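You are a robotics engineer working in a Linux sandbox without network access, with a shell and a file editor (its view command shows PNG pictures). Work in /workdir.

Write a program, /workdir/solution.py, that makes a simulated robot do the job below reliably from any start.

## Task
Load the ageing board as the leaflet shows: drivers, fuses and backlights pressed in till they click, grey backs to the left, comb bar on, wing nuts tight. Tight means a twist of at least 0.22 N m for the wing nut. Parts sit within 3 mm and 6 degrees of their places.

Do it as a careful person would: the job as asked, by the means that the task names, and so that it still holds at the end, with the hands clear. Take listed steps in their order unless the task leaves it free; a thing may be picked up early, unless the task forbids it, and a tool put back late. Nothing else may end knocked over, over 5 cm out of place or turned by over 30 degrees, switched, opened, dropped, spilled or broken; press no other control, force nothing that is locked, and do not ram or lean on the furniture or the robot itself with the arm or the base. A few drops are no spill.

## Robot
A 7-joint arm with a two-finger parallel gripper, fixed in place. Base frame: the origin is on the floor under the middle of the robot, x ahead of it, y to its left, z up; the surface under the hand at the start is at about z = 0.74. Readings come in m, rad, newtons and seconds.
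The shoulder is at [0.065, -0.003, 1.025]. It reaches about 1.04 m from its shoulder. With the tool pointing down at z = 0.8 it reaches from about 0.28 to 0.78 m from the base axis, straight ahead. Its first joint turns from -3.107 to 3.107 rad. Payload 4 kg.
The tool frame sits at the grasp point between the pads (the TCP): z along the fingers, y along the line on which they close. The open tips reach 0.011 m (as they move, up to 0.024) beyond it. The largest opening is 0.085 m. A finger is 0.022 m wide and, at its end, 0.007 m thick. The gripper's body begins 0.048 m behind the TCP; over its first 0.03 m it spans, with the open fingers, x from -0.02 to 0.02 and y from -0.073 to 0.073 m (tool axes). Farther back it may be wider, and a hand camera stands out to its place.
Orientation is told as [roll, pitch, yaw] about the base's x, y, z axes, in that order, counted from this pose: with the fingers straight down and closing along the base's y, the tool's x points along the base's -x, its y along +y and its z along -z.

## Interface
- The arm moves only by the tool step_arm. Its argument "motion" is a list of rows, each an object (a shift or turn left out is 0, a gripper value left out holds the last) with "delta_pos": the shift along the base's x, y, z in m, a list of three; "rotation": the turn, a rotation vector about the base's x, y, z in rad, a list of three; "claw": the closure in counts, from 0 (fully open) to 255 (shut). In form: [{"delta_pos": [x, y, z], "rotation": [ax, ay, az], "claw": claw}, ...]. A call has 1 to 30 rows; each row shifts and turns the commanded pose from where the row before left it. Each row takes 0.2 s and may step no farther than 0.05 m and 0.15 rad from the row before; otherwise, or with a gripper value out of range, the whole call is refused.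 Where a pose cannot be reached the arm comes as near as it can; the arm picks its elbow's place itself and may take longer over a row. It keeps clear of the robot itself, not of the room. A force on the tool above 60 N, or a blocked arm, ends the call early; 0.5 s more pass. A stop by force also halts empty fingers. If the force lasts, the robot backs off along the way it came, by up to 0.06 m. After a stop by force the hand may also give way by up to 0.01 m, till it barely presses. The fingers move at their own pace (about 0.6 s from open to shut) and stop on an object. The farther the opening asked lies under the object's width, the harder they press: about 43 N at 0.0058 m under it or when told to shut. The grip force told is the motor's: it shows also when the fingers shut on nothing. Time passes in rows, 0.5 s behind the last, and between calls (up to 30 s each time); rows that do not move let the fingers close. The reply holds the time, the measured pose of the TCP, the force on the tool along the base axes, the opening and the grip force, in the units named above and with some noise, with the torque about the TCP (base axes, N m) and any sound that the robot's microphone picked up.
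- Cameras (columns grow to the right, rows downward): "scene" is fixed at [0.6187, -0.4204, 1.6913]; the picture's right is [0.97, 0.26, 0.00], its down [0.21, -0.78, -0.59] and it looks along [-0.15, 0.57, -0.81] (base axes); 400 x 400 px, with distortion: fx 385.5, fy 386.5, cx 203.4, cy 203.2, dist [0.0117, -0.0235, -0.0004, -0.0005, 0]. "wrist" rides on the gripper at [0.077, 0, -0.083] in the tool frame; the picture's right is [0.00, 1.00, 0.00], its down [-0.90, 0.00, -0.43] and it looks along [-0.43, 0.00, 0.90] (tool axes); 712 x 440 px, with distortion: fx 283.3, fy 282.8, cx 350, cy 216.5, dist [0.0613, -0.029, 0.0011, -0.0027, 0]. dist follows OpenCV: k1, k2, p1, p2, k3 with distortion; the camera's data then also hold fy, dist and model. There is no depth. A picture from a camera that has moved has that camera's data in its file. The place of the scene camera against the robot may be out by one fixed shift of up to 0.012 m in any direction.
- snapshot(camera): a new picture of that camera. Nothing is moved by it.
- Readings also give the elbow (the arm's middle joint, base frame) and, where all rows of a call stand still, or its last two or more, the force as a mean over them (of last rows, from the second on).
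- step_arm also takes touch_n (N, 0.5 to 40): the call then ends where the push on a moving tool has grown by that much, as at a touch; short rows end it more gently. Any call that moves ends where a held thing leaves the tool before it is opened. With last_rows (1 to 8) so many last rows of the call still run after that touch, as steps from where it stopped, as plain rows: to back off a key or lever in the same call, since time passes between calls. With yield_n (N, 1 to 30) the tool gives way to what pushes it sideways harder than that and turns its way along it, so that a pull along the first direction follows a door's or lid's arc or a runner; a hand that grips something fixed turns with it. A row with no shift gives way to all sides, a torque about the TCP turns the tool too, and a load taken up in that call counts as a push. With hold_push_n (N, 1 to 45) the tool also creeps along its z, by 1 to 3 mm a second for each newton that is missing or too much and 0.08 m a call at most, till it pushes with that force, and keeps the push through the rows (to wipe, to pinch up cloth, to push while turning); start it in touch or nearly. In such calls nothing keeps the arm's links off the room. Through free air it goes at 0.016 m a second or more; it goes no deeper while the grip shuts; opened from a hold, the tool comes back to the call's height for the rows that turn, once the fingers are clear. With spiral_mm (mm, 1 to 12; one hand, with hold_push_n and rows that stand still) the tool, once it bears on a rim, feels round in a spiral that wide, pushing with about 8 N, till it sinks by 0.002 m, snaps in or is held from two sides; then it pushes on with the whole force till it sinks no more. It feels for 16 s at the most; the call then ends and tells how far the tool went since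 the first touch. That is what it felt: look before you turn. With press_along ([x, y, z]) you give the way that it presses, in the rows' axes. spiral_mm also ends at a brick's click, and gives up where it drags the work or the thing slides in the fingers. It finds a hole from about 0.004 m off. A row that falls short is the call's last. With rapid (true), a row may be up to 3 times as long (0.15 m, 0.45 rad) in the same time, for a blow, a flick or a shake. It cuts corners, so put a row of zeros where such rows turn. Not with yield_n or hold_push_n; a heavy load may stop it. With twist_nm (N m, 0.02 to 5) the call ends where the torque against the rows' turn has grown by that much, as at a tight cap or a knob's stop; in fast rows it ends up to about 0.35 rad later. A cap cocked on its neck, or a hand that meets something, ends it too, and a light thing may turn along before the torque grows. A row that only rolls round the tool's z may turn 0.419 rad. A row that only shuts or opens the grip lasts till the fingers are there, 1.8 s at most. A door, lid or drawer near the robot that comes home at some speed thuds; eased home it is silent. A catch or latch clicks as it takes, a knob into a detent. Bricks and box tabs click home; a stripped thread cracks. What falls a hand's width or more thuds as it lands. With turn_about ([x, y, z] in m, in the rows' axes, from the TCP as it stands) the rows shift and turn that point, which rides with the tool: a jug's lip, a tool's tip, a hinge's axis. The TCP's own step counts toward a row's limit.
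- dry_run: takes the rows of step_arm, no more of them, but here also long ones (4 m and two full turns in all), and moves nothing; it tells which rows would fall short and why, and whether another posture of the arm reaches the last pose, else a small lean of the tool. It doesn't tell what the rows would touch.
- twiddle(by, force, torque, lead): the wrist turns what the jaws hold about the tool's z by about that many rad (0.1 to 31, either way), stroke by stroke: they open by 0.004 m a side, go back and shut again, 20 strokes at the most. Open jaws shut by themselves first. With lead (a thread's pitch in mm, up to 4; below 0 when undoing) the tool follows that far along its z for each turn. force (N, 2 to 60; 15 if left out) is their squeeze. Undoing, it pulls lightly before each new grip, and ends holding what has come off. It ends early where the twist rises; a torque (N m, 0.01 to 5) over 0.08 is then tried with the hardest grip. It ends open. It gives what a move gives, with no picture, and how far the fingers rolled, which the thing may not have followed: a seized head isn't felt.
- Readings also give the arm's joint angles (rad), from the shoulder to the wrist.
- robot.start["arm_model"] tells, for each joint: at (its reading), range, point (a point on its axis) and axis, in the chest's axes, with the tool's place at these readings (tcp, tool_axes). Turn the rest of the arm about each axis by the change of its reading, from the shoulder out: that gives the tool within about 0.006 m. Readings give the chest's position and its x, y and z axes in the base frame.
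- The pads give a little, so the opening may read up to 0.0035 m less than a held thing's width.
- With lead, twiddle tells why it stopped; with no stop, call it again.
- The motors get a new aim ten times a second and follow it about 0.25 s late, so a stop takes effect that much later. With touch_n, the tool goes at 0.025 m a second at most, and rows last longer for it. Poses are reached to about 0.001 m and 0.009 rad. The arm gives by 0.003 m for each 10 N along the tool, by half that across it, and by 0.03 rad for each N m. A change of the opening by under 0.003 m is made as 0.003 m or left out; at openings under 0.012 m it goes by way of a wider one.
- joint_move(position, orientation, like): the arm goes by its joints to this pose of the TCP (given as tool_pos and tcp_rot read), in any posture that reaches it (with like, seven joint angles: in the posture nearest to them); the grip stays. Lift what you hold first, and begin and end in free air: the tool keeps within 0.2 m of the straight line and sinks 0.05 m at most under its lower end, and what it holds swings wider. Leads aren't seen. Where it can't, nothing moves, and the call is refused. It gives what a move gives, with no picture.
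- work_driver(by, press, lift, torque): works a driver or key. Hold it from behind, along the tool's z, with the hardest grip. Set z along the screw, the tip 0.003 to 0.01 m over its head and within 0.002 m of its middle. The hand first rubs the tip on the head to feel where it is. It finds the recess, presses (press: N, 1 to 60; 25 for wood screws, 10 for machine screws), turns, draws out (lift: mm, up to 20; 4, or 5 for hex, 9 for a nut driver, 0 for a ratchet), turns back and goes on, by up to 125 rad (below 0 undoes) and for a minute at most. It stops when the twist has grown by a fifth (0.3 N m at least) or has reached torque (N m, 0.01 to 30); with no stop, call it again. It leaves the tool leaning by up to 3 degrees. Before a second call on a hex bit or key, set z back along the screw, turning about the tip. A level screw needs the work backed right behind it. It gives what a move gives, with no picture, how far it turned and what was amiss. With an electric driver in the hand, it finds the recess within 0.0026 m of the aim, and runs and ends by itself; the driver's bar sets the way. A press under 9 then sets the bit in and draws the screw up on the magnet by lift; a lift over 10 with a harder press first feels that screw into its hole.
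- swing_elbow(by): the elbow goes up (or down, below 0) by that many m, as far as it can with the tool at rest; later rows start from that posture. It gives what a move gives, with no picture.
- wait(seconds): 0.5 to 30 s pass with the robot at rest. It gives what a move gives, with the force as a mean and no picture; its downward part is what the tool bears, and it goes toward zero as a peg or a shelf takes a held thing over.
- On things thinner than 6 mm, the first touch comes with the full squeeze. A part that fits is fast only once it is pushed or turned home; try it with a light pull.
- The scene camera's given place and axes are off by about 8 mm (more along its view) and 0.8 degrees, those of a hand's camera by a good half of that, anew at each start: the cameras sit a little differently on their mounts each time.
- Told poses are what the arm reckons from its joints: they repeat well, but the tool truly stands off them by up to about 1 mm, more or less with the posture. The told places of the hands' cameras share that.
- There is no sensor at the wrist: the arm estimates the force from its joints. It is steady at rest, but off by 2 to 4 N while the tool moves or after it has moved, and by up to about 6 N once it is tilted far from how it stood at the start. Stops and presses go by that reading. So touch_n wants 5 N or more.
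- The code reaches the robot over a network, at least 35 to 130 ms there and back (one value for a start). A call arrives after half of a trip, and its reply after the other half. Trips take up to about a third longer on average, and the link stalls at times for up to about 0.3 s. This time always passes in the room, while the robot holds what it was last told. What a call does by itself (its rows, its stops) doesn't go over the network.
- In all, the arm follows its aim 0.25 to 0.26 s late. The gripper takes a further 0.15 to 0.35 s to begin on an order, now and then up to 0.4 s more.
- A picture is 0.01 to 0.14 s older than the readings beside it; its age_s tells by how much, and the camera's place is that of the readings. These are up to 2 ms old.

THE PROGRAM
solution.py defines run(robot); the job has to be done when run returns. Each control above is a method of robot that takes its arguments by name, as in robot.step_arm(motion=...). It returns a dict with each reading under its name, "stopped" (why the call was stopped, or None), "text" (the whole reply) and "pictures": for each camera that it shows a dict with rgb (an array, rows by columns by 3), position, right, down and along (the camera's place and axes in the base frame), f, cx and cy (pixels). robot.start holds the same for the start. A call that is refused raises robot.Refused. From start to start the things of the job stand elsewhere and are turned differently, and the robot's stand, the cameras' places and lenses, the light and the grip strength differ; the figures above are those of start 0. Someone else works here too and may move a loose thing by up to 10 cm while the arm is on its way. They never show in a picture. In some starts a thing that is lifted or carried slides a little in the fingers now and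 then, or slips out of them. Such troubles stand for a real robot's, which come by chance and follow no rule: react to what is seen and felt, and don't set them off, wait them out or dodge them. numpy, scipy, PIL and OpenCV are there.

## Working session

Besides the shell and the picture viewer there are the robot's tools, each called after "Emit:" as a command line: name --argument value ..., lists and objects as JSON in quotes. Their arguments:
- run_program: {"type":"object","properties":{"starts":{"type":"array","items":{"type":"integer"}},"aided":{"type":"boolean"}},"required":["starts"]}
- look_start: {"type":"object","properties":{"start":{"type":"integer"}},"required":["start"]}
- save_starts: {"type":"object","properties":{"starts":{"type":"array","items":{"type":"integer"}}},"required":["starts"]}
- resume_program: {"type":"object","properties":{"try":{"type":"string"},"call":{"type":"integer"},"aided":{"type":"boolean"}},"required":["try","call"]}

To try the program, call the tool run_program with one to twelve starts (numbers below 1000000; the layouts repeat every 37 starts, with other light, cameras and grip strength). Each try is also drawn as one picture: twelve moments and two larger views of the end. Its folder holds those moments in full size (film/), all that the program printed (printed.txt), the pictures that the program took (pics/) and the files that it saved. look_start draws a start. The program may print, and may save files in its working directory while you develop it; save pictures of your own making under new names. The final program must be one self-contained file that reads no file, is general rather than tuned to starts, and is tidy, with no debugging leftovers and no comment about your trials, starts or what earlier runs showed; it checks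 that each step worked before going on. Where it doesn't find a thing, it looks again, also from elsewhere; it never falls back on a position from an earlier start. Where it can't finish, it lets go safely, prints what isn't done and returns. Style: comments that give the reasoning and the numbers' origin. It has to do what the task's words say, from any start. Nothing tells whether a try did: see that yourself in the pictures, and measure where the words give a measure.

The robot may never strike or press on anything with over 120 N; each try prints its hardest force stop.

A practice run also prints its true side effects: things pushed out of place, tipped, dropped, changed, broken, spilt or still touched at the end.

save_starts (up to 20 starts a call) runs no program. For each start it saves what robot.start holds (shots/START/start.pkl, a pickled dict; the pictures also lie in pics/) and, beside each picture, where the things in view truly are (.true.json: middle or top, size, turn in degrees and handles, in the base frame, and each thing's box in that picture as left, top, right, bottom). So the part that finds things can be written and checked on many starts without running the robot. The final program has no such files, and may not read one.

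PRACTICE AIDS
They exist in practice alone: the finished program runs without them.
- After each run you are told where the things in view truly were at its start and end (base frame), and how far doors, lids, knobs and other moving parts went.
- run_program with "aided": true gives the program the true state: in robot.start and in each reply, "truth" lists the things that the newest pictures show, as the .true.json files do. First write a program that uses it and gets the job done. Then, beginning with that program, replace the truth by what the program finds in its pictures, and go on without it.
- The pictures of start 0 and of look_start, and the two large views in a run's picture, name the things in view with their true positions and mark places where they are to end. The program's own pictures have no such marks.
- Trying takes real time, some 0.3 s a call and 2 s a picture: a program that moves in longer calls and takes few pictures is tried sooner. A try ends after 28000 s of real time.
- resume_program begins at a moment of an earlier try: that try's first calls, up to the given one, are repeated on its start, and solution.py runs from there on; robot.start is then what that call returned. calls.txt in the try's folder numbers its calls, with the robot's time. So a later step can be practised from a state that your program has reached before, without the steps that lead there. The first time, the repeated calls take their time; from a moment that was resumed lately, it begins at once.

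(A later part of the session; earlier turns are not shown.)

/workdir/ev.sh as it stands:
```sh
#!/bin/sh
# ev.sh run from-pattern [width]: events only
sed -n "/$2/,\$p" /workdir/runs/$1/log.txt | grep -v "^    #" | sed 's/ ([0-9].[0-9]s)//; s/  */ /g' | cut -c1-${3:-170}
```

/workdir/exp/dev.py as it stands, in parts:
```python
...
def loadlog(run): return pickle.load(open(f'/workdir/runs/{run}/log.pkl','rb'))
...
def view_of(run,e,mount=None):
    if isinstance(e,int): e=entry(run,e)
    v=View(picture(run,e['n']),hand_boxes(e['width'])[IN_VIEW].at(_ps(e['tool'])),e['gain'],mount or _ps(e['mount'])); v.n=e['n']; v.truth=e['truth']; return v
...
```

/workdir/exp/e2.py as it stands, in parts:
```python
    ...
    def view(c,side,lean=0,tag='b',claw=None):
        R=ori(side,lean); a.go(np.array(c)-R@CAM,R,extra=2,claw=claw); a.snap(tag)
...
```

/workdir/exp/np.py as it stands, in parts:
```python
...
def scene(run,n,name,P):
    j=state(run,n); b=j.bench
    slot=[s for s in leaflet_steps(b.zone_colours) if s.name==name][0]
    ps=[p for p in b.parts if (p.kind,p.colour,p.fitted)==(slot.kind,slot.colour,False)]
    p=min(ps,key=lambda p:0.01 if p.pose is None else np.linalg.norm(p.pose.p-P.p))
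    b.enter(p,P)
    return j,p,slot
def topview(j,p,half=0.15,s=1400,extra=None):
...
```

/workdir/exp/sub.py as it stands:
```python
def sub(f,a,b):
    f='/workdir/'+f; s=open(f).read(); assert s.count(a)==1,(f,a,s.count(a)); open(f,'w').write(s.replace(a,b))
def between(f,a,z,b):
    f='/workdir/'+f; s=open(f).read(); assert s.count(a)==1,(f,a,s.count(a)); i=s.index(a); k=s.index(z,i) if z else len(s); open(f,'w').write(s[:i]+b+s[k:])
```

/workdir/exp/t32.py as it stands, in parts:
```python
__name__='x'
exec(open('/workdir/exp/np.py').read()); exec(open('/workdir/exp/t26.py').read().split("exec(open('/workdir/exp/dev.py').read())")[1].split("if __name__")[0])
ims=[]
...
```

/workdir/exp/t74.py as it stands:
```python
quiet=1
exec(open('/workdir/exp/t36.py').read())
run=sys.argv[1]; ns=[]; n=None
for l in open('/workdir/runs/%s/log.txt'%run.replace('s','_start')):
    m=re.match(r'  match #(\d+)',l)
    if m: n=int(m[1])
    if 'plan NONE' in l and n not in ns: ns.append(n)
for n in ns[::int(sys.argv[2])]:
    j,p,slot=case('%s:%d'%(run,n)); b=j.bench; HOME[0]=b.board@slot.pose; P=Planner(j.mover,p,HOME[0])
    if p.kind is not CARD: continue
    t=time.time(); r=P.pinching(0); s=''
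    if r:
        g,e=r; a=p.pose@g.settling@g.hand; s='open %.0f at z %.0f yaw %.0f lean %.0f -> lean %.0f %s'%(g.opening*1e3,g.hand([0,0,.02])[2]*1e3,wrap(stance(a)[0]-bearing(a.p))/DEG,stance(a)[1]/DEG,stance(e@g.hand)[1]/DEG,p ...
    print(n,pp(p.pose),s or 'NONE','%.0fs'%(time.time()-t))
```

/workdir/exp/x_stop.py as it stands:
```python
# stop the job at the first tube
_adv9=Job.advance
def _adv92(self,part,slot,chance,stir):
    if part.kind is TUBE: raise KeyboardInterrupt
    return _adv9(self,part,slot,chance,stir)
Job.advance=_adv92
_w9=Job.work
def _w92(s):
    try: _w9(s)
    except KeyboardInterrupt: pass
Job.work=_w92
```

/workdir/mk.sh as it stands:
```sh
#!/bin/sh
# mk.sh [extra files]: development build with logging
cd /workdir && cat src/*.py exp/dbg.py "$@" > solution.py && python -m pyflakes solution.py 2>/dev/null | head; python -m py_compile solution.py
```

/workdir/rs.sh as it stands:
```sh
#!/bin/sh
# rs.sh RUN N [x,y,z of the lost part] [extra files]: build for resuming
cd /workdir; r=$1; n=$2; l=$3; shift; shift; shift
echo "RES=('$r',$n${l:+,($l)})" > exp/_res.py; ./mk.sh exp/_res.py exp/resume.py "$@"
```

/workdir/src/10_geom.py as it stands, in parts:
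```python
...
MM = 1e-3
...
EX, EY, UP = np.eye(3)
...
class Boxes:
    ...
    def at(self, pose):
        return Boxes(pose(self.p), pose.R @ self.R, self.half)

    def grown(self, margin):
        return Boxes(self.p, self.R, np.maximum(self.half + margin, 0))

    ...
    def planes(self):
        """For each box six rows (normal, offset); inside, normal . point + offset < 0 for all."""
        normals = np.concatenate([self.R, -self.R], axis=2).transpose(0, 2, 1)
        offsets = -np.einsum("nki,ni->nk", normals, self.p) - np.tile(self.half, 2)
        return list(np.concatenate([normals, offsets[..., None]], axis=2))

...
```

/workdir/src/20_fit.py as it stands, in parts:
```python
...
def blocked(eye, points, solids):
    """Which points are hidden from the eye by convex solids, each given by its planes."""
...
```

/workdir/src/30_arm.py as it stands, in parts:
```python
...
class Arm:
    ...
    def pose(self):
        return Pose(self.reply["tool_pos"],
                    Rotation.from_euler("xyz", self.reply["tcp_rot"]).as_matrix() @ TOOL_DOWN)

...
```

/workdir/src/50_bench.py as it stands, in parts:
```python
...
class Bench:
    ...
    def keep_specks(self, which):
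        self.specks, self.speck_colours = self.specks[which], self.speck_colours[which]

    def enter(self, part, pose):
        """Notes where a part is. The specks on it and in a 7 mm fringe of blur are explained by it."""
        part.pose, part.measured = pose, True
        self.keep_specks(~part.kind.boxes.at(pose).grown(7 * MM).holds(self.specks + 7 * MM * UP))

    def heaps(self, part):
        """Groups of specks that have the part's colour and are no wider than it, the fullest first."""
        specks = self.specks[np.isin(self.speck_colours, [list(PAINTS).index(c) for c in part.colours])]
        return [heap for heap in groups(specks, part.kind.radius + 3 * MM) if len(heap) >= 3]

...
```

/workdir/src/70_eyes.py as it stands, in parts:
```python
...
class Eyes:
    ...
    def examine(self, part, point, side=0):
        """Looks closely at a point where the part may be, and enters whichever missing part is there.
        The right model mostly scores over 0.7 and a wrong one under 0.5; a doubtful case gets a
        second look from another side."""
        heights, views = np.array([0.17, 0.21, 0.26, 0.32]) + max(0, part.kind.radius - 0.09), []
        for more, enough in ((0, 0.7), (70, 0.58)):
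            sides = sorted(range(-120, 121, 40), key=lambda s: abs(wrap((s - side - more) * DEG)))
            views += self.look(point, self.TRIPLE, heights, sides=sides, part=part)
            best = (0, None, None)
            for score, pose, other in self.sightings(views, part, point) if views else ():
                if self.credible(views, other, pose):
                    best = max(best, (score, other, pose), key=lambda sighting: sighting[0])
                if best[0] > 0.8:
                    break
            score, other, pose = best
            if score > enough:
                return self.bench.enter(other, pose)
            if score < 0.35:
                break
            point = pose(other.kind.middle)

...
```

View /workdir/v/a.png

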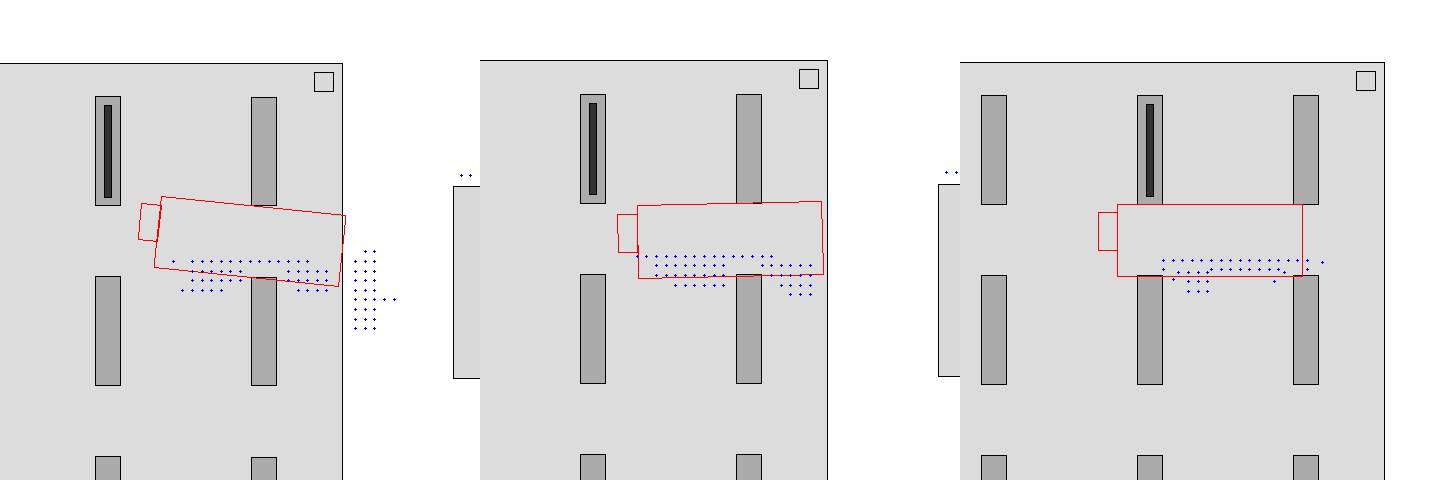

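```bash
cd /workdir && grep -n "\.enter(" src/*.py exp/dbg.py; grep -n "enter" exp/dbg.py; grep -n "def blocked" -A14 src/*.py; cat > /tmp/e.py <<'E'
exec(open('/workdir/exp/sub.py').read())
f='src/50_bench.py'
between(f,"""    def enter(self, part, pose):""","""    def heaps(""",'''    def enter(self, part, pose, views):
        """Notes where the views have shown a part. It explains the specks that it covers in two of them, with
        a 7 mm fringe of blur. If it is propped up, these lie under and behind it."""
        part.pose, part.measured = pose, True
        cover = part.kind.boxes.at(pose).grown(7 * MM).planes()
        self.keep_specks(sum(blocked(view.pose.p, self.specks + 7 * MM * UP, cover) for view in views) < 2)

''')
sub('src/70_eyes.py',"self.bench.enter(other, pose)","self.bench.enter(other, pose, views)")
sub('exp/np.py',"    b.enter(p,P)\n","    b.enter(p,P,[view_of(run,e) for e in [e for e in loadlog(run) if e['n']<=n][-3:]])\n")
E
python /tmp/e.py; sed -i 's/r=P.pinching(0)/r=P.plan(0)/' exp/t74.py;  python exp/t74.py 044s207 2; python exp/t74.py 040s200 1;  python exp/t74.py 038s162 1
```

```text
src/70_eyes.py:195:                return self.bench.enter(other, pose)
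src/80_job.py:187:        self.enter(tool, slot)
src/80_job.py:234:        if not self.enter(tool, slot):
95:_wrap(Bench,'enter',lambda r,s,p,pose:'  ENTER %s %s %s'%(p.colour,p.kind.name,pp(pose)))
src/20_fit.py:99:def blocked(eye, points, solids):
src/20_fit.py-100-    """Which points are hidden from the eye by convex solids, each given by its planes."""
src/20_fit.py-101-    if not solids:
src/20_fit.py-102-        return np.zeros(len(points), bool)
src/20_fit.py-103-    planes, starts = np.vstack(solids), np.cumsum([0] + [len(s) for s in solids[:-1]])
src/20_fit.py-104-    rate = (points - eye) @ planes[:, :3].T + 1e-12
src/20_fit.py-105-    cut = -(planes[:, :3] @ eye + planes[:, 3]) / rate
src/20_fit.py-106-    enters = np.maximum.reduceat(np.where(rate < 0, cut, -np.inf), starts, axis=1)
src/20_fit.py-107-    leaves = np.minimum.reduceat(np.where(rate > 0, cut, np.inf), starts, axis=1)
src/20_fit.py-108-    return ((enters < leaves) & (enters > 0) & (enters < 1)).any(1)
src/20_fit.py-109-
src/20_fit.py-110-
src/20_fit.py-111-def find_edges(view, model, pose, screens, reach, spacing):
src/20_fit.py-112-    """Looks up to `reach` px across the model's outline for the edge that belongs there.
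src/20_fit.py-113-
568 [506.5 144.8 757.5] [-0.  39.  89.8] open 38 at z 74 yaw 83 lean 5 -> lean 5 [728.9 128.9 761.8] [132.9  90.    0. ] 6s
597 [505.7 159.5 757.9] [ 1.1 41.2 89.8] open 37 at z 78 yaw 82 lean 5 -> lean 5 [728.9 128.9 761.8] [132.9  90.    0. ] 13s
627 [506.6 157.1 757.7] [ 0.6 40.  90.3] open 37 at z 74 yaw 81 lean 5 -> lean 5 [728.9 128.9 761.8] [132.9  90.    0. ] 13s
660 [500.4 161.8 757.8] [ 6.1 43.3 89.4] open 36 at z 82 yaw 88 lean 5 -> lean 6 [728.9 128.9 761.8] [132.9  90.    0. ] 9s
692 [505.1 168.4 757.7] [ 2.  42.6 90.2] open 36 at z 86 yaw 83 lean 5 -> lean 5 [728.9 128.9 761.8] [132.9  90.    0. ] 9s
727 [516.9 165.3 759. ] [-9.7 43.8 90.2] open 14 at z 45 yaw 65 lean -21 -> lean -15 [536.1 415.2 761.8] [-55.8  90.    0. ] 10s
760 [499.8 173.3 758.2] [ 6.1 44.  90.2] open 36 at z 44 yaw 81 lean -5 -> lean -5 [728.9 128.9 761.8] [132.9  90.    0. ] 11s
794 [503.7 173.4 757.9] [ 2.7 42.1 89.9] open 36 at z 44 yaw 79 lean 5 -> lean 5 [728.9 128.9 761.8] [132.9  90.    0. ] 12s
824 [507.4 191.5 757.4] [-0.2 42.  89.8] open 36 at z 46 yaw 74 lean -0 -> lean 0 [728.9 128.9 761.8] [132.9  90.    0. ] 13s
857 [507.  191.7 757.7] [ 0.1 41.5 90.2] open 37 at z 46 yaw 74 lean 0 -> lean -0 [728.9 128.9 761.8] [132.9  90.    0. ] 14s
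887 [508.2 199.8 756.9] [-2.  41.8 89.9] open 36 at z 75 yaw 74 lean -10 -> lean -10 [728.9 128.9 761.8] [132.9  90.    0. ] 14s
446 [416.1 497.5 744.9] [-16.3 -15.6  81.4] NONE 3s
466 [417.4 497.1 745.9] [-18.  -16.6  81.9] NONE 3s
485 [417.4 497.  746. ] [-18.1 -16.6  81.8] NONE 3s
506 [417.7 497.  745.7] [-18.5 -16.5  81.9] NONE 2sTraceback (most recent call last):
  File "/workdir/exp/t74.py", line 9, in <module>
    j,p,slot=case('%s:%d'%(run,n)); b=j.bench; HOME[0]=b.board@slot.pose; P=Planner(j.mover,p,HOME[0])
             ~~~~^^^^^^^^^^^^^^^^^
  File "<string>", line 13, in case
UnboundLocalError: cannot access local variable 'slot' where it is not associated with a value
```

```bash
cd /workdir && cat > /tmp/e.py <<'E'
exec(open('/workdir/exp/sub.py').read())
sub('src/50_bench.py',"""        self.keep_specks(sum(blocked(view.pose.p, self.specks + 7 * MM * UP, cover) for view in views) < 2)
""","""        covered = sum(blocked(view.pose.p, self.specks + 7 * MM * UP, cover) for view in views)
        self.keep_specks(covered < min(2, len(views)))
""")
sub('exp/dbg.py',"lambda r,s,p,pose:'  ENTER","lambda r,s,p,pose,v:'  ENTER")
E
python /tmp/e.py; ./rs.sh 044_start207 568 "510,100,757" exp/x_stop.py
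```

```text
(no output)
```

Emit:
resume_program --try "044_start207" --call 568

```text
start 207: the program ran to its end; ended at 1273 s after 93 calls; force stops 0; side effects: none; picture: runs/053_start207/film.png
truly, at the start (base frame, m): blue comb bar middle [0.355, -0.121, 0.747], turned -95.0 degrees; silver spacer tube middle [0.552, -0.415, 0.785], turned -90.0 degrees; silver spacer tube middle [0.552, -0.495, 0.785], turned -90.0 degrees; white plug-in backlight middle [0.47, 0.171, 0.786], turned -90.0 degrees; white plug-in backlight middle [0.545, 0.234, 0.786], turned -90.0 degrees; white plug-in backlight middle [0.395, 0.104, 0.786], turned -90.0 degrees; green plug-in backlight middle [0.395, 0.234, 0.786], turned -90.0 degrees; green plug-in backlight middle [0.545, 0.104, 0.786], turned -90.0 degrees; green plug-in backlight middle [0.47, 0.236, 0.786], turned -90.0 degrees; orange plug-in backlight middle [0.545, 0.169, 0.786], turned -90.0 degrees; orange plug-in backlight middle [0.47, 0.104, 0.786], turned -90.0 degrees; orange plug-in backlight middle [0.395, 0.169, 0.786], turned -90.0 degrees; green driver block middle [0.46, -0.556, 0.749], turned -173.0 degrees; orange driver block middle [0.531, -0.607, 0.747], turned 80.0 degrees; white driver block middle [0.599, -0.187, 0.747], turned 27.0 degrees; purple fuse middle [0.445, -0.4, 0.757], turned -90.0 degrees
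truly, at the end (base frame, m): blue comb bar middle [0.355, -0.121, 0.747], turned -95.0 degrees; silver spacer tube middle [0.552, -0.415, 0.785], turned -90.0 degrees; silver spacer tube middle [0.552, -0.495, 0.785], turned -90.0 degrees; white plug-in backlight middle [0.508, -0.072, 0.806], turned -90.0 degrees; white plug-in backlight middle [0.508, -0.098, 0.806], turned -90.0 degrees; white plug-in backlight middle [0.508, -0.046, 0.806], turned -90.0 degrees; green plug-in backlight middle [0.508, -0.15, 0.806], turned -90.0 degrees; green plug-in backlight middle [0.508, -0.123, 0.806], turned -90.0 degrees; green plug-in backlight middle [0.508, -0.176, 0.807], turned -90.0 degrees; orange plug-in backlight middle [0.508, -0.254, 0.806], turned -90.0 degrees; orange plug-in backlight middle [0.508, -0.202, 0.806], turned -90.0 degrees; orange plug-in backlight middle [0.508, -0.228, 0.806], turned -90.0 degrees; green driver block middle [0.452, -0.133, 0.779], turned -91.0 degrees; orange driver block middle [0.452, -0.211, 0.779], turned -90.0 degrees; white driver block middle [0.452, -0.055, 0.779], turned -90.0 degrees; purple fuse middle [0.452, -0.091, 0.775], turned -90.0 degrees
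Not done: left spacer tube, right spacer tube, comb bar, left wing nut, right wing nut
```

```bash
cd /workdir && ./ev.sh 053_start207 "orange backlight 2" 170 | grep -v "match" | cut -c1-140 | head -30; ./mk.sh
```

```text
== orange backlight 2
 plan backlight w=3/37 d=11.0 yaw 82 lean 7 roll 48 -> stage yaw -62 lean 5 at [729. 129. 762.] tilt 90 (13.3s)
 refit #12 backlight share 0.99 moved [-0.1 0.6 0. ] rot [-0.1 0.1 0. ] 
 in_hand #20 foot d(tool)=[ 0.4 -0.2 0.8] rot [-0.2 -0.3 0.1] share 0.87/0.90 
 sink False d=[ 0.6 -8.2 28.1]
 examine for orange backlight at [700. 160. 762.]
 ENTER orange backlight [716.5 100.8 741.3] [ 43.7 0. -90. ]
 plan backlight w=38/48 d=1.6 yaw -58 lean 50 roll -0 -> stage yaw -102 lean -40 at [395. 105. 744.] tilt 0
 refit #37 backlight share 1.00 moved [-0.3 -0.1 0.3] rot [-0. 0. 0.] 
 in_hand #47 foot d(tool)=[0.3 0.1 0.2] rot [ 0.1 0.4 -0. ] share 0.89/0.89 
 sink True d=[-0.2 0.5 -0.5]
 plan backlight w=3/14 d=10.9 yaw -15 lean 0 roll 0 -> HOME yaw 24 lean -0 at [ 508. -228. 763.] tilt 0
 refit #55 backlight share 0.95 moved [ 0.6 -1.3 -0.1] rot [ 2.2 0. -0.1] 
 in_hand #64 foot d(tool)=[0.1 0. 0.1] rot [0. 0. 0.1] share 0.92/0.92 
 board_near #64 d=[0.1 0.3 0.2]
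 line_up tool home [ 513.3 -227.3 856.5]
 push 20 F=[ 0.73 0.77 11.01] CLICK
 seat orange backlight 2 True d=[0.2 0. 0.4]
 push 2 F=[1.48 0.69 4.52] CLICK
 push 2 F=[1.11 1.19 2.92] CLICK
 refit #72 backlight share 0.99 moved [-0.1 0.1 0. ] rot [ 0.2 -0.1 0. ] 
 loaded (21.5s)
== orange backlight 3
 plan backlight w=3/14 d=10.9 yaw -17 lean 0 roll 0 -> HOME yaw 26 lean -0 at [ 508. -254. 763.] tilt 0
 refit #75 backlight share 0.90 moved [ 0.6 -0.5 -0.1] rot [ 1.9 -0. -0.2] 
 in_hand #84 foot d(tool)=[-0.4 0.3 -0.1] rot [ 0. -0.2 -0.1] share 0.65/0.65 
 board_near #84 d=[-0.1 0.2 -0. ]
 line_up tool home [ 513.3 -253.3 856.7]
 push 20 F=[1.07 0.7 9.97] CLICK
 seat orange backlight 3 True d=[ 0.3 -0. 0.3]
```

Emit:
run_program --starts '[222,223,224,225,228,229,230,231,232,234,235,237]'

```text
start 222: the program ran to its end; ended at 1869 s after 947 calls; force stops 0; side effects: none; picture: runs/054_start222/film.png
truly, at the start (base frame, m): blue comb bar middle [0.437, 0.048, 0.747], turned -55.0 degrees; silver spacer tube middle [0.754, 0.097, 0.785], turned -45.0 degrees; silver spacer tube middle [0.811, 0.04, 0.785], turned -45.0 degrees; white plug-in backlight middle [0.282, 0.453, 0.786], turned -45.0 degrees; white plug-in backlight middle [0.291, 0.551, 0.786], turned -45.0 degrees; white plug-in backlight middle [0.277, 0.353, 0.786], turned -45.0 degrees; green plug-in backlight middle [0.185, 0.445, 0.786], turned -45.0 degrees; green plug-in backlight middle [0.383, 0.459, 0.786], turned -45.0 degrees; green plug-in backlight middle [0.236, 0.499, 0.786], turned -45.0 degrees; orange plug-in backlight middle [0.337, 0.505, 0.786], turned -45.0 degrees; orange plug-in backlight middle [0.33, 0.406, 0.786], turned -45.0 degrees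; orange plug-in backlight middle [0.231, 0.399, 0.786], turned -45.0 degrees; green driver block middle [0.571, 0.034, 0.747], turned -110.0 degrees; orange driver block middle [0.818, -0.12, 0.747], turned 20.0 degrees; white driver block middle [0.709, 0.126, 0.75], turned -110.0 degrees; purple fuse middle [0.668, 0.032, 0.757], turned -45.0 degrees
truly, at the end (base frame, m): blue comb bar middle [0.536, 0.253, 0.851], turned -45.0 degrees; silver spacer tube middle [0.437, 0.353, 0.803], turned -42.0 degrees; silver spacer tube middle [0.635, 0.155, 0.803], turned -45.0 degrees; white plug-in backlight middle [0.481, 0.308, 0.807], turned -45.0 degrees; white plug-in backlight middle [0.499, 0.29, 0.807], turned -45.0 degrees; white plug-in backlight middle [0.462, 0.326, 0.806], turned -45.0 degrees; green plug-in backlight middle [0.536, 0.253, 0.806], turned -45.0 degrees; green plug-in backlight middle [0.517, 0.271, 0.806], turned -45.0 degrees; green plug-in backlight middle [0.554, 0.235, 0.806], turned -45.0 degrees; orange plug-in backlight middle [0.609, 0.179, 0.807], turned -45.0 degrees; orange plug-in backlight middle [0.573, 0.216, 0.806], turned -45.0 degrees; orange plug-in backlight middle [0.591, 0.198, 0.807], turned -45.0 degrees; green driver block middle [0.484, 0.226, 0.779], turned -45.0 degrees; orange driver block middle [0.54, 0.17, 0.779], turned -45.0 degrees; white driver block middle [0.429, 0.281, 0.779], turned -45.0 degrees; purple fuse middle [0.454, 0.255, 0.775], turned -45.0 degrees
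The board is loaded.

start 223: the program ran to its end; ended at 1814 s after 910 calls; force stops 0; side effects: none; picture: runs/054_start223/film.png
truly, at the start (base frame, m): blue comb bar middle [0.385, 0.121, 0.747], turned -48.0 degrees; silver spacer tube middle [0.684, 0.168, 0.785], turned -45.0 degrees; silver spacer tube middle [0.74, 0.111, 0.785], turned -45.0 degrees; white plug-in backlight middle [0.211, 0.524, 0.786], turned -45.0 degrees; white plug-in backlight middle [0.22, 0.621, 0.786], turned -45.0 degrees; white plug-in backlight middle [0.206, 0.423, 0.786], turned -45.0 degrees; green plug-in backlight middle [0.114, 0.515, 0.786], turned -45.0 degrees; green plug-in backlight middle [0.312, 0.53, 0.786], turned -45.0 degrees; green plug-in backlight middle [0.165, 0.57, 0.786], turned -45.0 degrees; orange plug-in backlight middle [0.266, 0.575, 0.786], turned -45.0 degrees; orange plug-in backlight middle [0.259, 0.476, 0.786], turned -45.0 degrees; orange plug-in backlight middle [0.16, 0.469, 0.786], turned -45.0 degrees; green driver block middle [0.644, 0.266, 0.747], turned -66.0 degrees; orange driver block middle [0.409, 0.184, 0.747], turned -173.0 degrees; white driver block middle [0.494, 0.113, 0.747], turned -144.0 degrees; purple fuse middle [0.597, 0.102, 0.757], turned -45.0 degrees
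truly, at the end (base frame, m): blue comb bar middle [0.466, 0.323, 0.851], turned -45.0 degrees; silver spacer tube middle [0.367, 0.423, 0.803], turned -45.0 degrees; silver spacer tube middle [0.564, 0.225, 0.803], turned -75.0 degrees; white plug-in backlight middle [0.41, 0.379, 0.807], turned -45.0 degrees; white plug-in backlight middle [0.428, 0.36, 0.807], turned -45.0 degrees; white plug-in backlight middle [0.392, 0.397, 0.806], turned -45.0 degrees; green plug-in backlight middle [0.465, 0.323, 0.806], turned -45.0 degrees; green plug-in backlight middle [0.447, 0.342, 0.807], turned -45.0 degrees; green plug-in backlight middle [0.483, 0.305, 0.806], turned -45.0 degrees; orange plug-in backlight middle [0.539, 0.25, 0.806], turned -45.0 degrees; orange plug-in backlight middle [0.502, 0.287, 0.806], turned -45.0 degrees; orange plug-in backlight middle [0.52, 0.268, 0.806], turned -45.0 degrees; green driver block middle [0.414, 0.296, 0.779], turned -45.0 degrees; orange driver block middle [0.469, 0.241, 0.779], turned -45.0 degrees; white driver block middle [0.359, 0.351, 0.779], turned 134.0 degrees; purple fuse middle [0.384, 0.326, 0.775], turned 135.0 degrees
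The board is loaded.

start 224: the program ran to its end; ended at 1659 s after 815 calls; force stops 0; side effects: none; picture: runs/054_start224/film.png
truly, at the start (base frame, m): blue comb bar middle [0.328, -0.122, 0.747], turned 92.0 degrees; silver spacer tube middle [0.552, -0.315, 0.785], turned -90.0 degrees; silver spacer tube middle [0.552, -0.395, 0.785], turned -90.0 degrees; white plug-in backlight middle [0.47, 0.271, 0.786], turned -90.0 degrees; white plug-in backlight middle [0.545, 0.334, 0.786], turned -90.0 degrees; white plug-in backlight middle [0.395, 0.204, 0.786], turned -90.0 degrees; green plug-in backlight middle [0.395, 0.334, 0.786], turned -90.0 degrees; green plug-in backlight middle [0.545, 0.204, 0.786], turned -90.0 degrees; green plug-in backlight middle [0.47, 0.336, 0.786], turned -90.0 degrees; orange plug-in backlight middle [0.545, 0.269, 0.786], turned -90.0 degrees; orange plug-in backlight middle [0.47, 0.204, 0.786], turned -90.0 degrees; orange plug-in backlight middle [0.395, 0.269, 0.786], turned -90.0 degrees; green driver block middle [0.726, -0.416, 0.747], turned -96.0 degrees; orange driver block middle [0.317, -0.384, 0.747], turned 127.0 degrees; white driver block middle [0.406, -0.193, 0.747], turned -127.0 degrees; purple fuse middle [0.445, -0.3, 0.757], turned -90.0 degrees
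truly, at the end (base frame, m): blue comb bar middle [0.509, -0.05, 0.851], turned 90.0 degrees; silver spacer tube middle [0.508, 0.09, 0.803], turned -89.0 degrees; silver spacer tube middle [0.508, -0.189, 0.803], turned -120.0 degrees; white plug-in backlight middle [0.508, 0.028, 0.806], turned -90.0 degrees; white plug-in backlight middle [0.507, 0.002, 0.806], turned -90.0 degrees; white plug-in backlight middle [0.508, 0.054, 0.806], turned -90.0 degrees; green plug-in backlight middle [0.507, -0.05, 0.806], turned -90.0 degrees; green plug-in backlight middle [0.507, -0.024, 0.806], turned -90.0 degrees; green plug-in backlight middle [0.507, -0.076, 0.806], turned -90.0 degrees; orange plug-in backlight middle [0.507, -0.154, 0.806], turned -90.0 degrees; orange plug-in backlight middle [0.507, -0.102, 0.806], turned -90.0 degrees; orange plug-in backlight middle [0.507, -0.128, 0.806], turned -90.0 degrees; green driver block middle [0.452, -0.033, 0.779], turned -90.0 degrees; orange driver block middle [0.452, -0.111, 0.779], turned -90.0 degrees; white driver block middle [0.452, 0.045, 0.779], turned 90.0 degrees; purple fuse middle [0.452, 0.009, 0.775], turned 90.0 degrees
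The board is loaded.

start 225: the program ran to its end; ended at 1767 s after 858 calls; force stops 0; side effects: none; picture: runs/054_start225/film.png
truly, at the start (base frame, m): blue comb bar middle [0.364, 0.146, 0.747], turned -49.0 degrees; silver spacer tube middle [0.754, 0.097, 0.785], turned -45.0 degrees; silver spacer tube middle [0.811, 0.04, 0.785], turned -45.0 degrees; white plug-in backlight middle [0.282, 0.453, 0.786], turned -45.0 degrees; white plug-in backlight middle [0.291, 0.551, 0.786], turned -45.0 degrees; white plug-in backlight middle [0.277, 0.353, 0.786], turned -45.0 degrees; green plug-in backlight middle [0.185, 0.445, 0.786], turned -45.0 degrees; green plug-in backlight middle [0.383, 0.459, 0.786], turned -45.0 degrees; green plug-in backlight middle [0.236, 0.499, 0.786], turned -45.0 degrees; orange plug-in backlight middle [0.337, 0.505, 0.786], turned -45.0 degrees; orange plug-in backlight middle [0.33, 0.406, 0.786], turned -45.0 degrees; orange plug-in backlight middle [0.231, 0.399, 0.786], turned -45.0 degrees; green driver block middle [0.77, -0.082, 0.75], turned 106.0 degrees; orange driver block middle [0.646, -0.135, 0.747], turned 59.0 degrees; white driver block middle [0.713, 0.206, 0.747], turned -147.0 degrees; purple fuse middle [0.668, 0.032, 0.757], turned -45.0 degrees
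truly, at the end (base frame, m): blue comb bar middle [0.536, 0.253, 0.851], turned -45.0 degrees; silver spacer tube middle [0.436, 0.352, 0.803], turned -45.0 degrees; silver spacer tube middle [0.634, 0.154, 0.803], turned -45.0 degrees; white plug-in backlight middle [0.481, 0.308, 0.806], turned -45.0 degrees; white plug-in backlight middle [0.499, 0.29, 0.806], turned -45.0 degrees; white plug-in backlight middle [0.462, 0.327, 0.807], turned -45.0 degrees; green plug-in backlight middle [0.536, 0.253, 0.807], turned -45.0 degrees; green plug-in backlight middle [0.518, 0.272, 0.806], turned -45.0 degrees; green plug-in backlight middle [0.554, 0.235, 0.806], turned -45.0 degrees; orange plug-in backlight middle [0.609, 0.179, 0.806], turned -45.0 degrees; orange plug-in backlight middle [0.573, 0.216, 0.806], turned -45.0 degrees; orange plug-in backlight middle [0.591, 0.198, 0.806], turned -45.0 degrees; green driver block middle [0.484, 0.226, 0.779], turned -45.0 degrees; orange driver block middle [0.54, 0.17, 0.779], turned -45.0 degrees; white driver block middle [0.429, 0.281, 0.779], turned 135.0 degrees; purple fuse middle [0.454, 0.255, 0.775], turned -45.0 degrees
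The board is loaded.

start 228: the program ran to its end; ended at 1975 s after 978 calls; force stops 0; side effects: none; picture: runs/054_start228/film.png
truly, at the start (base frame, m): blue comb bar middle [0.344, -0.072, 0.747], turned -74.0 degrees; silver spacer tube middle [0.552, -0.365, 0.785], turned -90.0 degrees; silver spacer tube middle [0.552, -0.445, 0.785], turned -90.0 degrees; white plug-in backlight middle [0.47, 0.221, 0.786], turned -90.0 degrees; white plug-in backlight middle [0.545, 0.284, 0.786], turned -90.0 degrees; white plug-in backlight middle [0.395, 0.154, 0.786], turned -90.0 degrees; green plug-in backlight middle [0.395, 0.284, 0.786], turned -90.0 degrees; green plug-in backlight middle [0.545, 0.154, 0.786], turned -90.0 degrees; green plug-in backlight middle [0.47, 0.286, 0.786], turned -90.0 degrees; orange plug-in backlight middle [0.545, 0.219, 0.786], turned -90.0 degrees; orange plug-in backlight middle [0.47, 0.154, 0.786], turned -90.0 degrees; orange plug-in backlight middle [0.395, 0.219, 0.786], turned -90.0 degrees; green driver block middle [0.506, -0.323, 0.751], turned -161.0 degrees; orange driver block middle [0.609, -0.234, 0.747], turned -172.0 degrees; white driver block middle [0.287, -0.398, 0.747], turned 8.0 degrees; purple fuse middle [0.445, -0.35, 0.757], turned -90.0 degrees
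truly, at the end (base frame, m): blue comb bar middle [0.508, -0.1, 0.851], turned -90.0 degrees; silver spacer tube middle [0.508, 0.04, 0.803], turned -90.0 degrees; silver spacer tube middle [0.508, -0.239, 0.803], turned -117.0 degrees; white plug-in backlight middle [0.508, -0.022, 0.806], turned -90.0 degrees; white plug-in backlight middle [0.508, -0.048, 0.806], turned -90.0 degrees; white plug-in backlight middle [0.508, 0.004, 0.806], turned -90.0 degrees; green plug-in backlight middle [0.508, -0.1, 0.806], turned -90.0 degrees; green plug-in backlight middle [0.507, -0.074, 0.806], turned -90.0 degrees; green plug-in backlight middle [0.508, -0.126, 0.806], turned -90.0 degrees; orange plug-in backlight middle [0.508, -0.204, 0.807], turned -90.0 degrees; orange plug-in backlight middle [0.508, -0.152, 0.806], turned -90.0 degrees; orange plug-in backlight middle [0.508, -0.178, 0.806], turned -90.0 degrees; green driver block middle [0.452, -0.083, 0.779], turned -90.0 degrees; orange driver block middle [0.452, -0.161, 0.779], turned -90.0 degrees; white driver block middle [0.452, -0.005, 0.779], turned -90.0 degrees; purple fuse middle [0.452, -0.041, 0.775], turned 90.0 degrees
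The board is loaded.

start 229: the program ran to its end; ended at 2333 s after 1126 calls; force stops 0; side effects: none; picture: runs/054_start229/film.png
truly, at the start (base frame, m): blue comb bar middle [0.422, 0.124, 0.747], turned 140.0 degrees; silver spacer tube middle [0.79, 0.062, 0.785], turned -45.0 degrees; silver spacer tube middle [0.846, 0.005, 0.785], turned -45.0 degrees; white plug-in backlight middle [0.317, 0.418, 0.786], turned -45.0 degrees; white plug-in backlight middle [0.326, 0.515, 0.786], turned -45.0 degrees; white plug-in backlight middle [0.312, 0.317, 0.786], turned -45.0 degrees; green plug-in backlight middle [0.22, 0.409, 0.786], turned -45.0 degrees; green plug-in backlight middle [0.418, 0.423, 0.786], turned -45.0 degrees; green plug-in backlight middle [0.271, 0.464, 0.786], turned -45.0 degrees; orange plug-in backlight middle [0.372, 0.469, 0.786], turned -45.0 degrees; orange plug-in backlight middle [0.365, 0.37, 0.786], turned -45.0 degrees; orange plug-in backlight middle [0.266, 0.363, 0.786], turned -45.0 degrees; green driver block middle [0.682, -0.154, 0.747], turned 26.0 degrees; orange driver block middle [0.556, -0.022, 0.747], turned -18.0 degrees; white driver block middle [0.568, 0.057, 0.747], turned -40.0 degrees; purple fuse middle [0.703, -0.004, 0.757], turned -45.0 degrees
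truly, at the end (base frame, m): blue comb bar middle [0.572, 0.218, 0.851], turned -45.0 degrees; silver spacer tube middle [0.473, 0.317, 0.803], turned -113.0 degrees; silver spacer tube middle [0.67, 0.119, 0.803], turned 45.0 degrees; white plug-in backlight middle [0.516, 0.273, 0.806], turned -45.0 degrees; white plug-in backlight middle [0.534, 0.254, 0.806], turned -45.0 degrees; white plug-in backlight middle [0.498, 0.291, 0.806], turned -45.0 degrees; green plug-in backlight middle [0.571, 0.217, 0.807], turned -45.0 degrees; green plug-in backlight middle [0.552, 0.236, 0.806], turned -45.0 degrees; green plug-in backlight middle [0.59, 0.199, 0.807], turned -45.0 degrees; orange plug-in backlight middle [0.645, 0.144, 0.806], turned -45.0 degrees; orange plug-in backlight middle [0.608, 0.181, 0.806], turned -45.0 degrees; orange plug-in backlight middle [0.627, 0.163, 0.806], turned -45.0 degrees; green driver block middle [0.52, 0.19, 0.779], turned -45.0 degrees; orange driver block middle [0.575, 0.135, 0.779], turned -45.0 degrees; white driver block middle [0.465, 0.245, 0.779], turned 135.0 degrees; purple fuse middle [0.49, 0.22, 0.775], turned -45.0 degrees
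The board is loaded.

start 230: the program ran to its end; ended at 1579 s after 802 calls; force stops 0; side effects: none; picture: runs/054_start230/film.png
truly, at the start (base frame, m): blue comb bar middle [0.359, 0.2, 0.747], turned -45.0 degrees; silver spacer tube middle [0.719, 0.203, 0.785], turned -45.0 degrees; silver spacer tube middle [0.776, 0.146, 0.785], turned -45.0 degrees; white plug-in backlight middle [0.247, 0.559, 0.786], turned -45.0 degrees; white plug-in backlight middle [0.255, 0.657, 0.786], turned -45.0 degrees; white plug-in backlight middle [0.241, 0.459, 0.786], turned -45.0 degrees; green plug-in backlight middle [0.149, 0.551, 0.786], turned -45.0 degrees; green plug-in backlight middle [0.347, 0.565, 0.786], turned -45.0 degrees; green plug-in backlight middle [0.201, 0.605, 0.786], turned -45.0 degrees; orange plug-in backlight middle [0.301, 0.611, 0.786], turned -45.0 degrees; orange plug-in backlight middle [0.294, 0.512, 0.786], turned -45.0 degrees; orange plug-in backlight middle [0.195, 0.505, 0.786], turned -45.0 degrees; green driver block middle [0.773, 0.276, 0.747], turned -67.0 degrees; orange driver block middle [0.586, 0.138, 0.751], turned 166.0 degrees; white driver block middle [0.438, 0.187, 0.747], turned -149.0 degrees; purple fuse middle [0.633, 0.138, 0.757], turned -45.0 degrees
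truly, at the end (base frame, m): blue comb bar middle [0.501, 0.359, 0.851], turned -45.0 degrees; silver spacer tube middle [0.402, 0.458, 0.803], turned -45.0 degrees; silver spacer tube middle [0.599, 0.26, 0.803], turned -75.0 degrees; white plug-in backlight middle [0.445, 0.414, 0.806], turned -45.0 degrees; white plug-in backlight middle [0.464, 0.396, 0.806], turned -45.0 degrees; white plug-in backlight middle [0.427, 0.432, 0.806], turned -45.0 degrees; green plug-in backlight middle [0.5, 0.359, 0.806], turned -45.0 degrees; green plug-in backlight middle [0.482, 0.378, 0.806], turned -45.0 degrees; green plug-in backlight middle [0.519, 0.341, 0.807], turned -45.0 degrees; orange plug-in backlight middle [0.574, 0.285, 0.806], turned -45.0 degrees; orange plug-in backlight middle [0.537, 0.322, 0.806], turned -45.0 degrees; orange plug-in backlight middle [0.555, 0.304, 0.806], turned -45.0 degrees; green driver block middle [0.449, 0.332, 0.779], turned -45.0 degrees; orange driver block middle [0.504, 0.276, 0.779], turned -45.0 degrees; white driver block middle [0.394, 0.387, 0.779], turned 135.0 degrees; purple fuse middle [0.42, 0.361, 0.775], turned 135.0 degrees
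The board is loaded.

start 231: the program ran to its end; ended at 1807 s after 884 calls; force stops 0; side effects: none; picture: runs/054_start231/film.png
truly, at the start (base frame, m): blue comb bar middle [0.445, 0.093, 0.747], turned 134.0 degrees; silver spacer tube middle [0.79, 0.062, 0.785], turned -45.0 degrees; silver spacer tube middle [0.846, 0.005, 0.785], turned -45.0 degrees; white plug-in backlight middle [0.317, 0.418, 0.786], turned -45.0 degrees; white plug-in backlight middle [0.326, 0.515, 0.786], turned -45.0 degrees; white plug-in backlight middle [0.312, 0.317, 0.786], turned -45.0 degrees; green plug-in backlight middle [0.22, 0.409, 0.786], turned -45.0 degrees; green plug-in backlight middle [0.418, 0.423, 0.786], turned -45.0 degrees; green plug-in backlight middle [0.271, 0.464, 0.786], turned -45.0 degrees; orange plug-in backlight middle [0.372, 0.469, 0.786], turned -45.0 degrees; orange plug-in backlight middle [0.365, 0.37, 0.786], turned -45.0 degrees; orange plug-in backlight middle [0.266, 0.363, 0.786], turned -45.0 degrees; green driver block middle [0.884, -0.164, 0.747], turned -17.0 degrees; orange driver block middle [0.616, 0.004, 0.747], turned -34.0 degrees; white driver block middle [0.75, 0.228, 0.747], turned 96.0 degrees; purple fuse middle [0.703, -0.004, 0.757], turned -45.0 degrees
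truly, at the end (base frame, m): blue comb bar middle [0.572, 0.218, 0.851], turned 135.0 degrees; silver spacer tube middle [0.472, 0.317, 0.803], turned -46.0 degrees; silver spacer tube middle [0.67, 0.119, 0.803], turned 45.0 degrees; white plug-in backlight middle [0.516, 0.273, 0.806], turned -45.0 degrees; white plug-in backlight middle [0.534, 0.254, 0.806], turned -45.0 degrees; white plug-in backlight middle [0.497, 0.29, 0.806], turned -45.0 degrees; green plug-in backlight middle [0.571, 0.217, 0.806], turned -45.0 degrees; green plug-in backlight middle [0.553, 0.236, 0.806], turned -45.0 degrees; green plug-in backlight middle [0.59, 0.199, 0.806], turned -45.0 degrees; orange plug-in backlight middle [0.645, 0.144, 0.806], turned -45.0 degrees; orange plug-in backlight middle [0.608, 0.181, 0.806], turned -45.0 degrees; orange plug-in backlight middle [0.627, 0.163, 0.806], turned -45.0 degrees; green driver block middle [0.52, 0.19, 0.779], turned -45.0 degrees; orange driver block middle [0.575, 0.135, 0.779], turned -45.0 degrees; white driver block middle [0.465, 0.245, 0.779], turned -45.0 degrees; purple fuse middle [0.49, 0.22, 0.775], turned -45.0 degrees
The board is loaded.

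start 232: the program ran to its end; ended at 2340 s after 1115 calls; force stops 0; side effects: none; picture: runs/054_start232/film.png
truly, at the start (base frame, m): blue comb bar middle [0.432, 0.06, 0.747], turned -44.0 degrees; silver spacer tube middle [0.719, 0.132, 0.785], turned -45.0 degrees; silver spacer tube middle [0.776, 0.076, 0.785], turned -45.0 degrees; white plug-in backlight middle [0.247, 0.489, 0.786], turned -45.0 degrees; white plug-in backlight middle [0.255, 0.586, 0.786], turned -45.0 degrees; white plug-in backlight middle [0.241, 0.388, 0.786], turned -45.0 degrees; green plug-in backlight middle [0.149, 0.48, 0.786], turned -45.0 degrees; green plug-in backlight middle [0.347, 0.494, 0.786], turned -45.0 degrees; green plug-in backlight middle [0.201, 0.535, 0.786], turned -45.0 degrees; orange plug-in backlight middle [0.301, 0.54, 0.786], turned -45.0 degrees; orange plug-in backlight middle [0.294, 0.441, 0.786], turned -45.0 degrees; orange plug-in backlight middle [0.195, 0.434, 0.786], turned -45.0 degrees; green driver block middle [0.775, -0.002, 0.75], turned 115.0 degrees; orange driver block middle [0.57, 0.324, 0.747], turned -82.0 degrees; white driver block middle [0.731, 0.061, 0.751], turned 21.0 degrees; purple fuse middle [0.633, 0.067, 0.757], turned -45.0 degrees
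truly, at the end (base frame, m): blue comb bar middle [0.501, 0.288, 0.851], turned -45.0 degrees; silver spacer tube middle [0.402, 0.388, 0.803], turned -46.0 degrees; silver spacer tube middle [0.6, 0.189, 0.803], turned -75.0 degrees; white plug-in backlight middle [0.445, 0.343, 0.806], turned -45.0 degrees; white plug-in backlight middle [0.464, 0.325, 0.806], turned -45.0 degrees; white plug-in backlight middle [0.427, 0.362, 0.807], turned -45.0 degrees; green plug-in backlight middle [0.5, 0.288, 0.806], turned -45.0 degrees; green plug-in backlight middle [0.482, 0.307, 0.806], turned -45.0 degrees; green plug-in backlight middle [0.519, 0.27, 0.806], turned -45.0 degrees; orange plug-in backlight middle [0.574, 0.215, 0.807], turned -45.0 degrees; orange plug-in backlight middle [0.537, 0.251, 0.807], turned -45.0 degrees; orange plug-in backlight middle [0.555, 0.233, 0.807], turned -45.0 degrees; green driver block middle [0.449, 0.261, 0.779], turned -45.0 degrees; orange driver block middle [0.504, 0.206, 0.779], turned -45.0 degrees; white driver block middle [0.394, 0.316, 0.779], turned 135.0 degrees; purple fuse middle [0.419, 0.291, 0.775], turned -45.0 degrees
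The board is loaded.

start 234: the program ran to its end; ended at 1688 s after 827 calls; force stops 0; side effects: none; picture: runs/054_start234/film.png
truly, at the start (base frame, m): blue comb bar middle [0.44, 0.244, 0.747], turned 117.0 degrees; silver spacer tube middle [0.79, 0.203, 0.785], turned -45.0 degrees; silver spacer tube middle [0.846, 0.146, 0.785], turned -45.0 degrees; white plug-in backlight middle [0.317, 0.559, 0.786], turned -45.0 degrees; white plug-in backlight middle [0.326, 0.657, 0.786], turned -45.0 degrees; white plug-in backlight middle [0.312, 0.459, 0.786], turned -45.0 degrees; green plug-in backlight middle [0.22, 0.551, 0.786], turned -45.0 degrees; green plug-in backlight middle [0.418, 0.565, 0.786], turned -45.0 degrees; green plug-in backlight middle [0.271, 0.605, 0.786], turned -45.0 degrees; orange plug-in backlight middle [0.372, 0.611, 0.786], turned -45.0 degrees; orange plug-in backlight middle [0.365, 0.512, 0.786], turned -45.0 degrees; orange plug-in backlight middle [0.266, 0.505, 0.786], turned -45.0 degrees; green driver block middle [0.868, -0.003, 0.747], turned 174.0 degrees; orange driver block middle [0.656, -0.037, 0.747], turned 143.0 degrees; white driver block middle [0.598, 0.059, 0.747], turned 80.0 degrees; purple fuse middle [0.703, 0.138, 0.757], turned -45.0 degrees
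truly, at the end (base frame, m): blue comb bar middle [0.571, 0.36, 0.851], turned -45.0 degrees; silver spacer tube middle [0.472, 0.458, 0.803], turned -45.0 degrees; silver spacer tube middle [0.67, 0.261, 0.803], turned -105.0 degrees; white plug-in backlight middle [0.516, 0.414, 0.806], turned -45.0 degrees; white plug-in backlight middle [0.534, 0.396, 0.806], turned -45.0 degrees; white plug-in backlight middle [0.498, 0.433, 0.806], turned -45.0 degrees; green plug-in backlight middle [0.571, 0.359, 0.806], turned -45.0 degrees; green plug-in backlight middle [0.553, 0.377, 0.806], turned -45.0 degrees; green plug-in backlight middle [0.589, 0.34, 0.806], turned -45.0 degrees; orange plug-in backlight middle [0.644, 0.285, 0.806], turned -45.0 degrees; orange plug-in backlight middle [0.607, 0.322, 0.806], turned -45.0 degrees; orange plug-in backlight middle [0.626, 0.304, 0.806], turned -45.0 degrees; green driver block middle [0.52, 0.332, 0.779], turned -45.0 degrees; orange driver block middle [0.575, 0.276, 0.779], turned 135.0 degrees; white driver block middle [0.465, 0.387, 0.779], turned -45.0 degrees; purple fuse middle [0.49, 0.361, 0.775], turned -45.0 degrees
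The board is loaded.

start 235: the program ran to its end; ended at 1796 s after 867 calls; force stops 0; side effects: none; picture: runs/054_start235/film.png
truly, at the start (base frame, m): blue comb bar middle [0.364, 0.253, 0.747], turned -35.0 degrees; silver spacer tube middle [0.754, 0.168, 0.785], turned -45.0 degrees; silver spacer tube middle [0.811, 0.111, 0.785], turned -45.0 degrees; white plug-in backlight middle [0.282, 0.524, 0.786], turned -45.0 degrees; white plug-in backlight middle [0.291, 0.621, 0.786], turned -45.0 degrees; white plug-in backlight middle [0.277, 0.423, 0.786], turned -45.0 degrees; green plug-in backlight middle [0.185, 0.515, 0.786], turned -45.0 degrees; green plug-in backlight middle [0.383, 0.53, 0.786], turned -45.0 degrees; green plug-in backlight middle [0.236, 0.57, 0.786], turned -45.0 degrees; orange plug-in backlight middle [0.337, 0.575, 0.786], turned -45.0 degrees; orange plug-in backlight middle [0.33, 0.476, 0.786], turned -45.0 degrees; orange plug-in backlight middle [0.231, 0.469, 0.786], turned -45.0 degrees; green driver block middle [0.724, 0.3, 0.747], turned -171.0 degrees; orange driver block middle [0.871, 0.3, 0.747], turned 145.0 degrees; white driver block middle [0.783, 0.145, 0.751], turned -179.0 degrees; purple fuse middle [0.668, 0.102, 0.757], turned -45.0 degrees
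truly, at the end (base frame, m): blue comb bar middle [0.536, 0.324, 0.851], turned -45.0 degrees; silver spacer tube middle [0.437, 0.423, 0.803], turned -24.0 degrees; silver spacer tube middle [0.635, 0.225, 0.803], turned -75.0 degrees; white plug-in backlight middle [0.48, 0.379, 0.806], turned -45.0 degrees; white plug-in backlight middle [0.499, 0.361, 0.806], turned -45.0 degrees; white plug-in backlight middle [0.462, 0.397, 0.807], turned -45.0 degrees; green plug-in backlight middle [0.536, 0.323, 0.806], turned -45.0 degrees; green plug-in backlight middle [0.517, 0.342, 0.806], turned -45.0 degrees; green plug-in backlight middle [0.554, 0.305, 0.806], turned -45.0 degrees; orange plug-in backlight middle [0.61, 0.25, 0.806], turned -45.0 degrees; orange plug-in backlight middle [0.572, 0.287, 0.807], turned -45.0 degrees; orange plug-in backlight middle [0.591, 0.268, 0.806], turned -45.0 degrees; green driver block middle [0.484, 0.296, 0.779], turned -44.0 degrees; orange driver block middle [0.54, 0.241, 0.779], turned -45.0 degrees; white driver block middle [0.429, 0.351, 0.779], turned -45.0 degrees; purple fuse middle [0.455, 0.326, 0.775], turned -45.0 degrees
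The board is loaded.

start 237: the program ran to its end; ended at 2207 s after 1059 calls; force stops 0; side effects: none; picture: runs/054_start237/film.png
truly, at the start (base frame, m): blue comb bar middle [0.449, 0.158, 0.747], turned 146.0 degrees; silver spacer tube middle [0.754, 0.168, 0.785], turned -45.0 degrees; silver spacer tube middle [0.811, 0.111, 0.785], turned -45.0 degrees; white plug-in backlight middle [0.282, 0.524, 0.786], turned -45.0 degrees; white plug-in backlight middle [0.291, 0.621, 0.786], turned -45.0 degrees; white plug-in backlight middle [0.277, 0.423, 0.786], turned -45.0 degrees; green plug-in backlight middle [0.185, 0.515, 0.786], turned -45.0 degrees; green plug-in backlight middle [0.383, 0.53, 0.786], turned -45.0 degrees; green plug-in backlight middle [0.236, 0.57, 0.786], turned -45.0 degrees; orange plug-in backlight middle [0.337, 0.575, 0.786], turned -45.0 degrees; orange plug-in backlight middle [0.33, 0.476, 0.786], turned -45.0 degrees; orange plug-in backlight middle [0.231, 0.469, 0.786], turned -45.0 degrees; green driver block middle [0.626, 0.422, 0.747], turned -122.0 degrees; orange driver block middle [0.82, -0.072, 0.747], turned -93.0 degrees; white driver block middle [0.687, 0.165, 0.751], turned 161.0 degrees; purple fuse middle [0.668, 0.102, 0.757], turned -45.0 degrees
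truly, at the end (base frame, m): blue comb bar middle [0.536, 0.323, 0.851], turned 135.0 degrees; silver spacer tube middle [0.634, 0.225, 0.803], turned -76.0 degrees; white plug-in backlight middle [0.481, 0.379, 0.806], turned -45.0 degrees; white plug-in backlight middle [0.499, 0.36, 0.806], turned -45.0 degrees; green plug-in backlight middle [0.536, 0.324, 0.806], turned -45.0 degrees; green plug-in backlight middle [0.518, 0.342, 0.807], turned -45.0 degrees; green plug-in backlight middle [0.555, 0.306, 0.806], turned -45.0 degrees; orange plug-in backlight middle [0.609, 0.25, 0.806], turned -45.0 degrees; orange plug-in backlight middle [0.573, 0.287, 0.806], turned -45.0 degrees; orange plug-in backlight middle [0.591, 0.268, 0.806], turned -45.0 degrees; green driver block middle [0.484, 0.296, 0.779], turned -45.0 degrees; orange driver block middle [0.54, 0.241, 0.779], turned -45.0 degrees; purple fuse middle [0.455, 0.326, 0.775], turned -45.0 degrees; purple fuse middle [0.51, 0.271, 0.775], turned 135.0 degrees; purple fuse middle [0.565, 0.216, 0.775], turned -45.0 degrees; wing nut middle [0.635, 0.225, 0.868], turned -46.0 degrees
The board is loaded.
```

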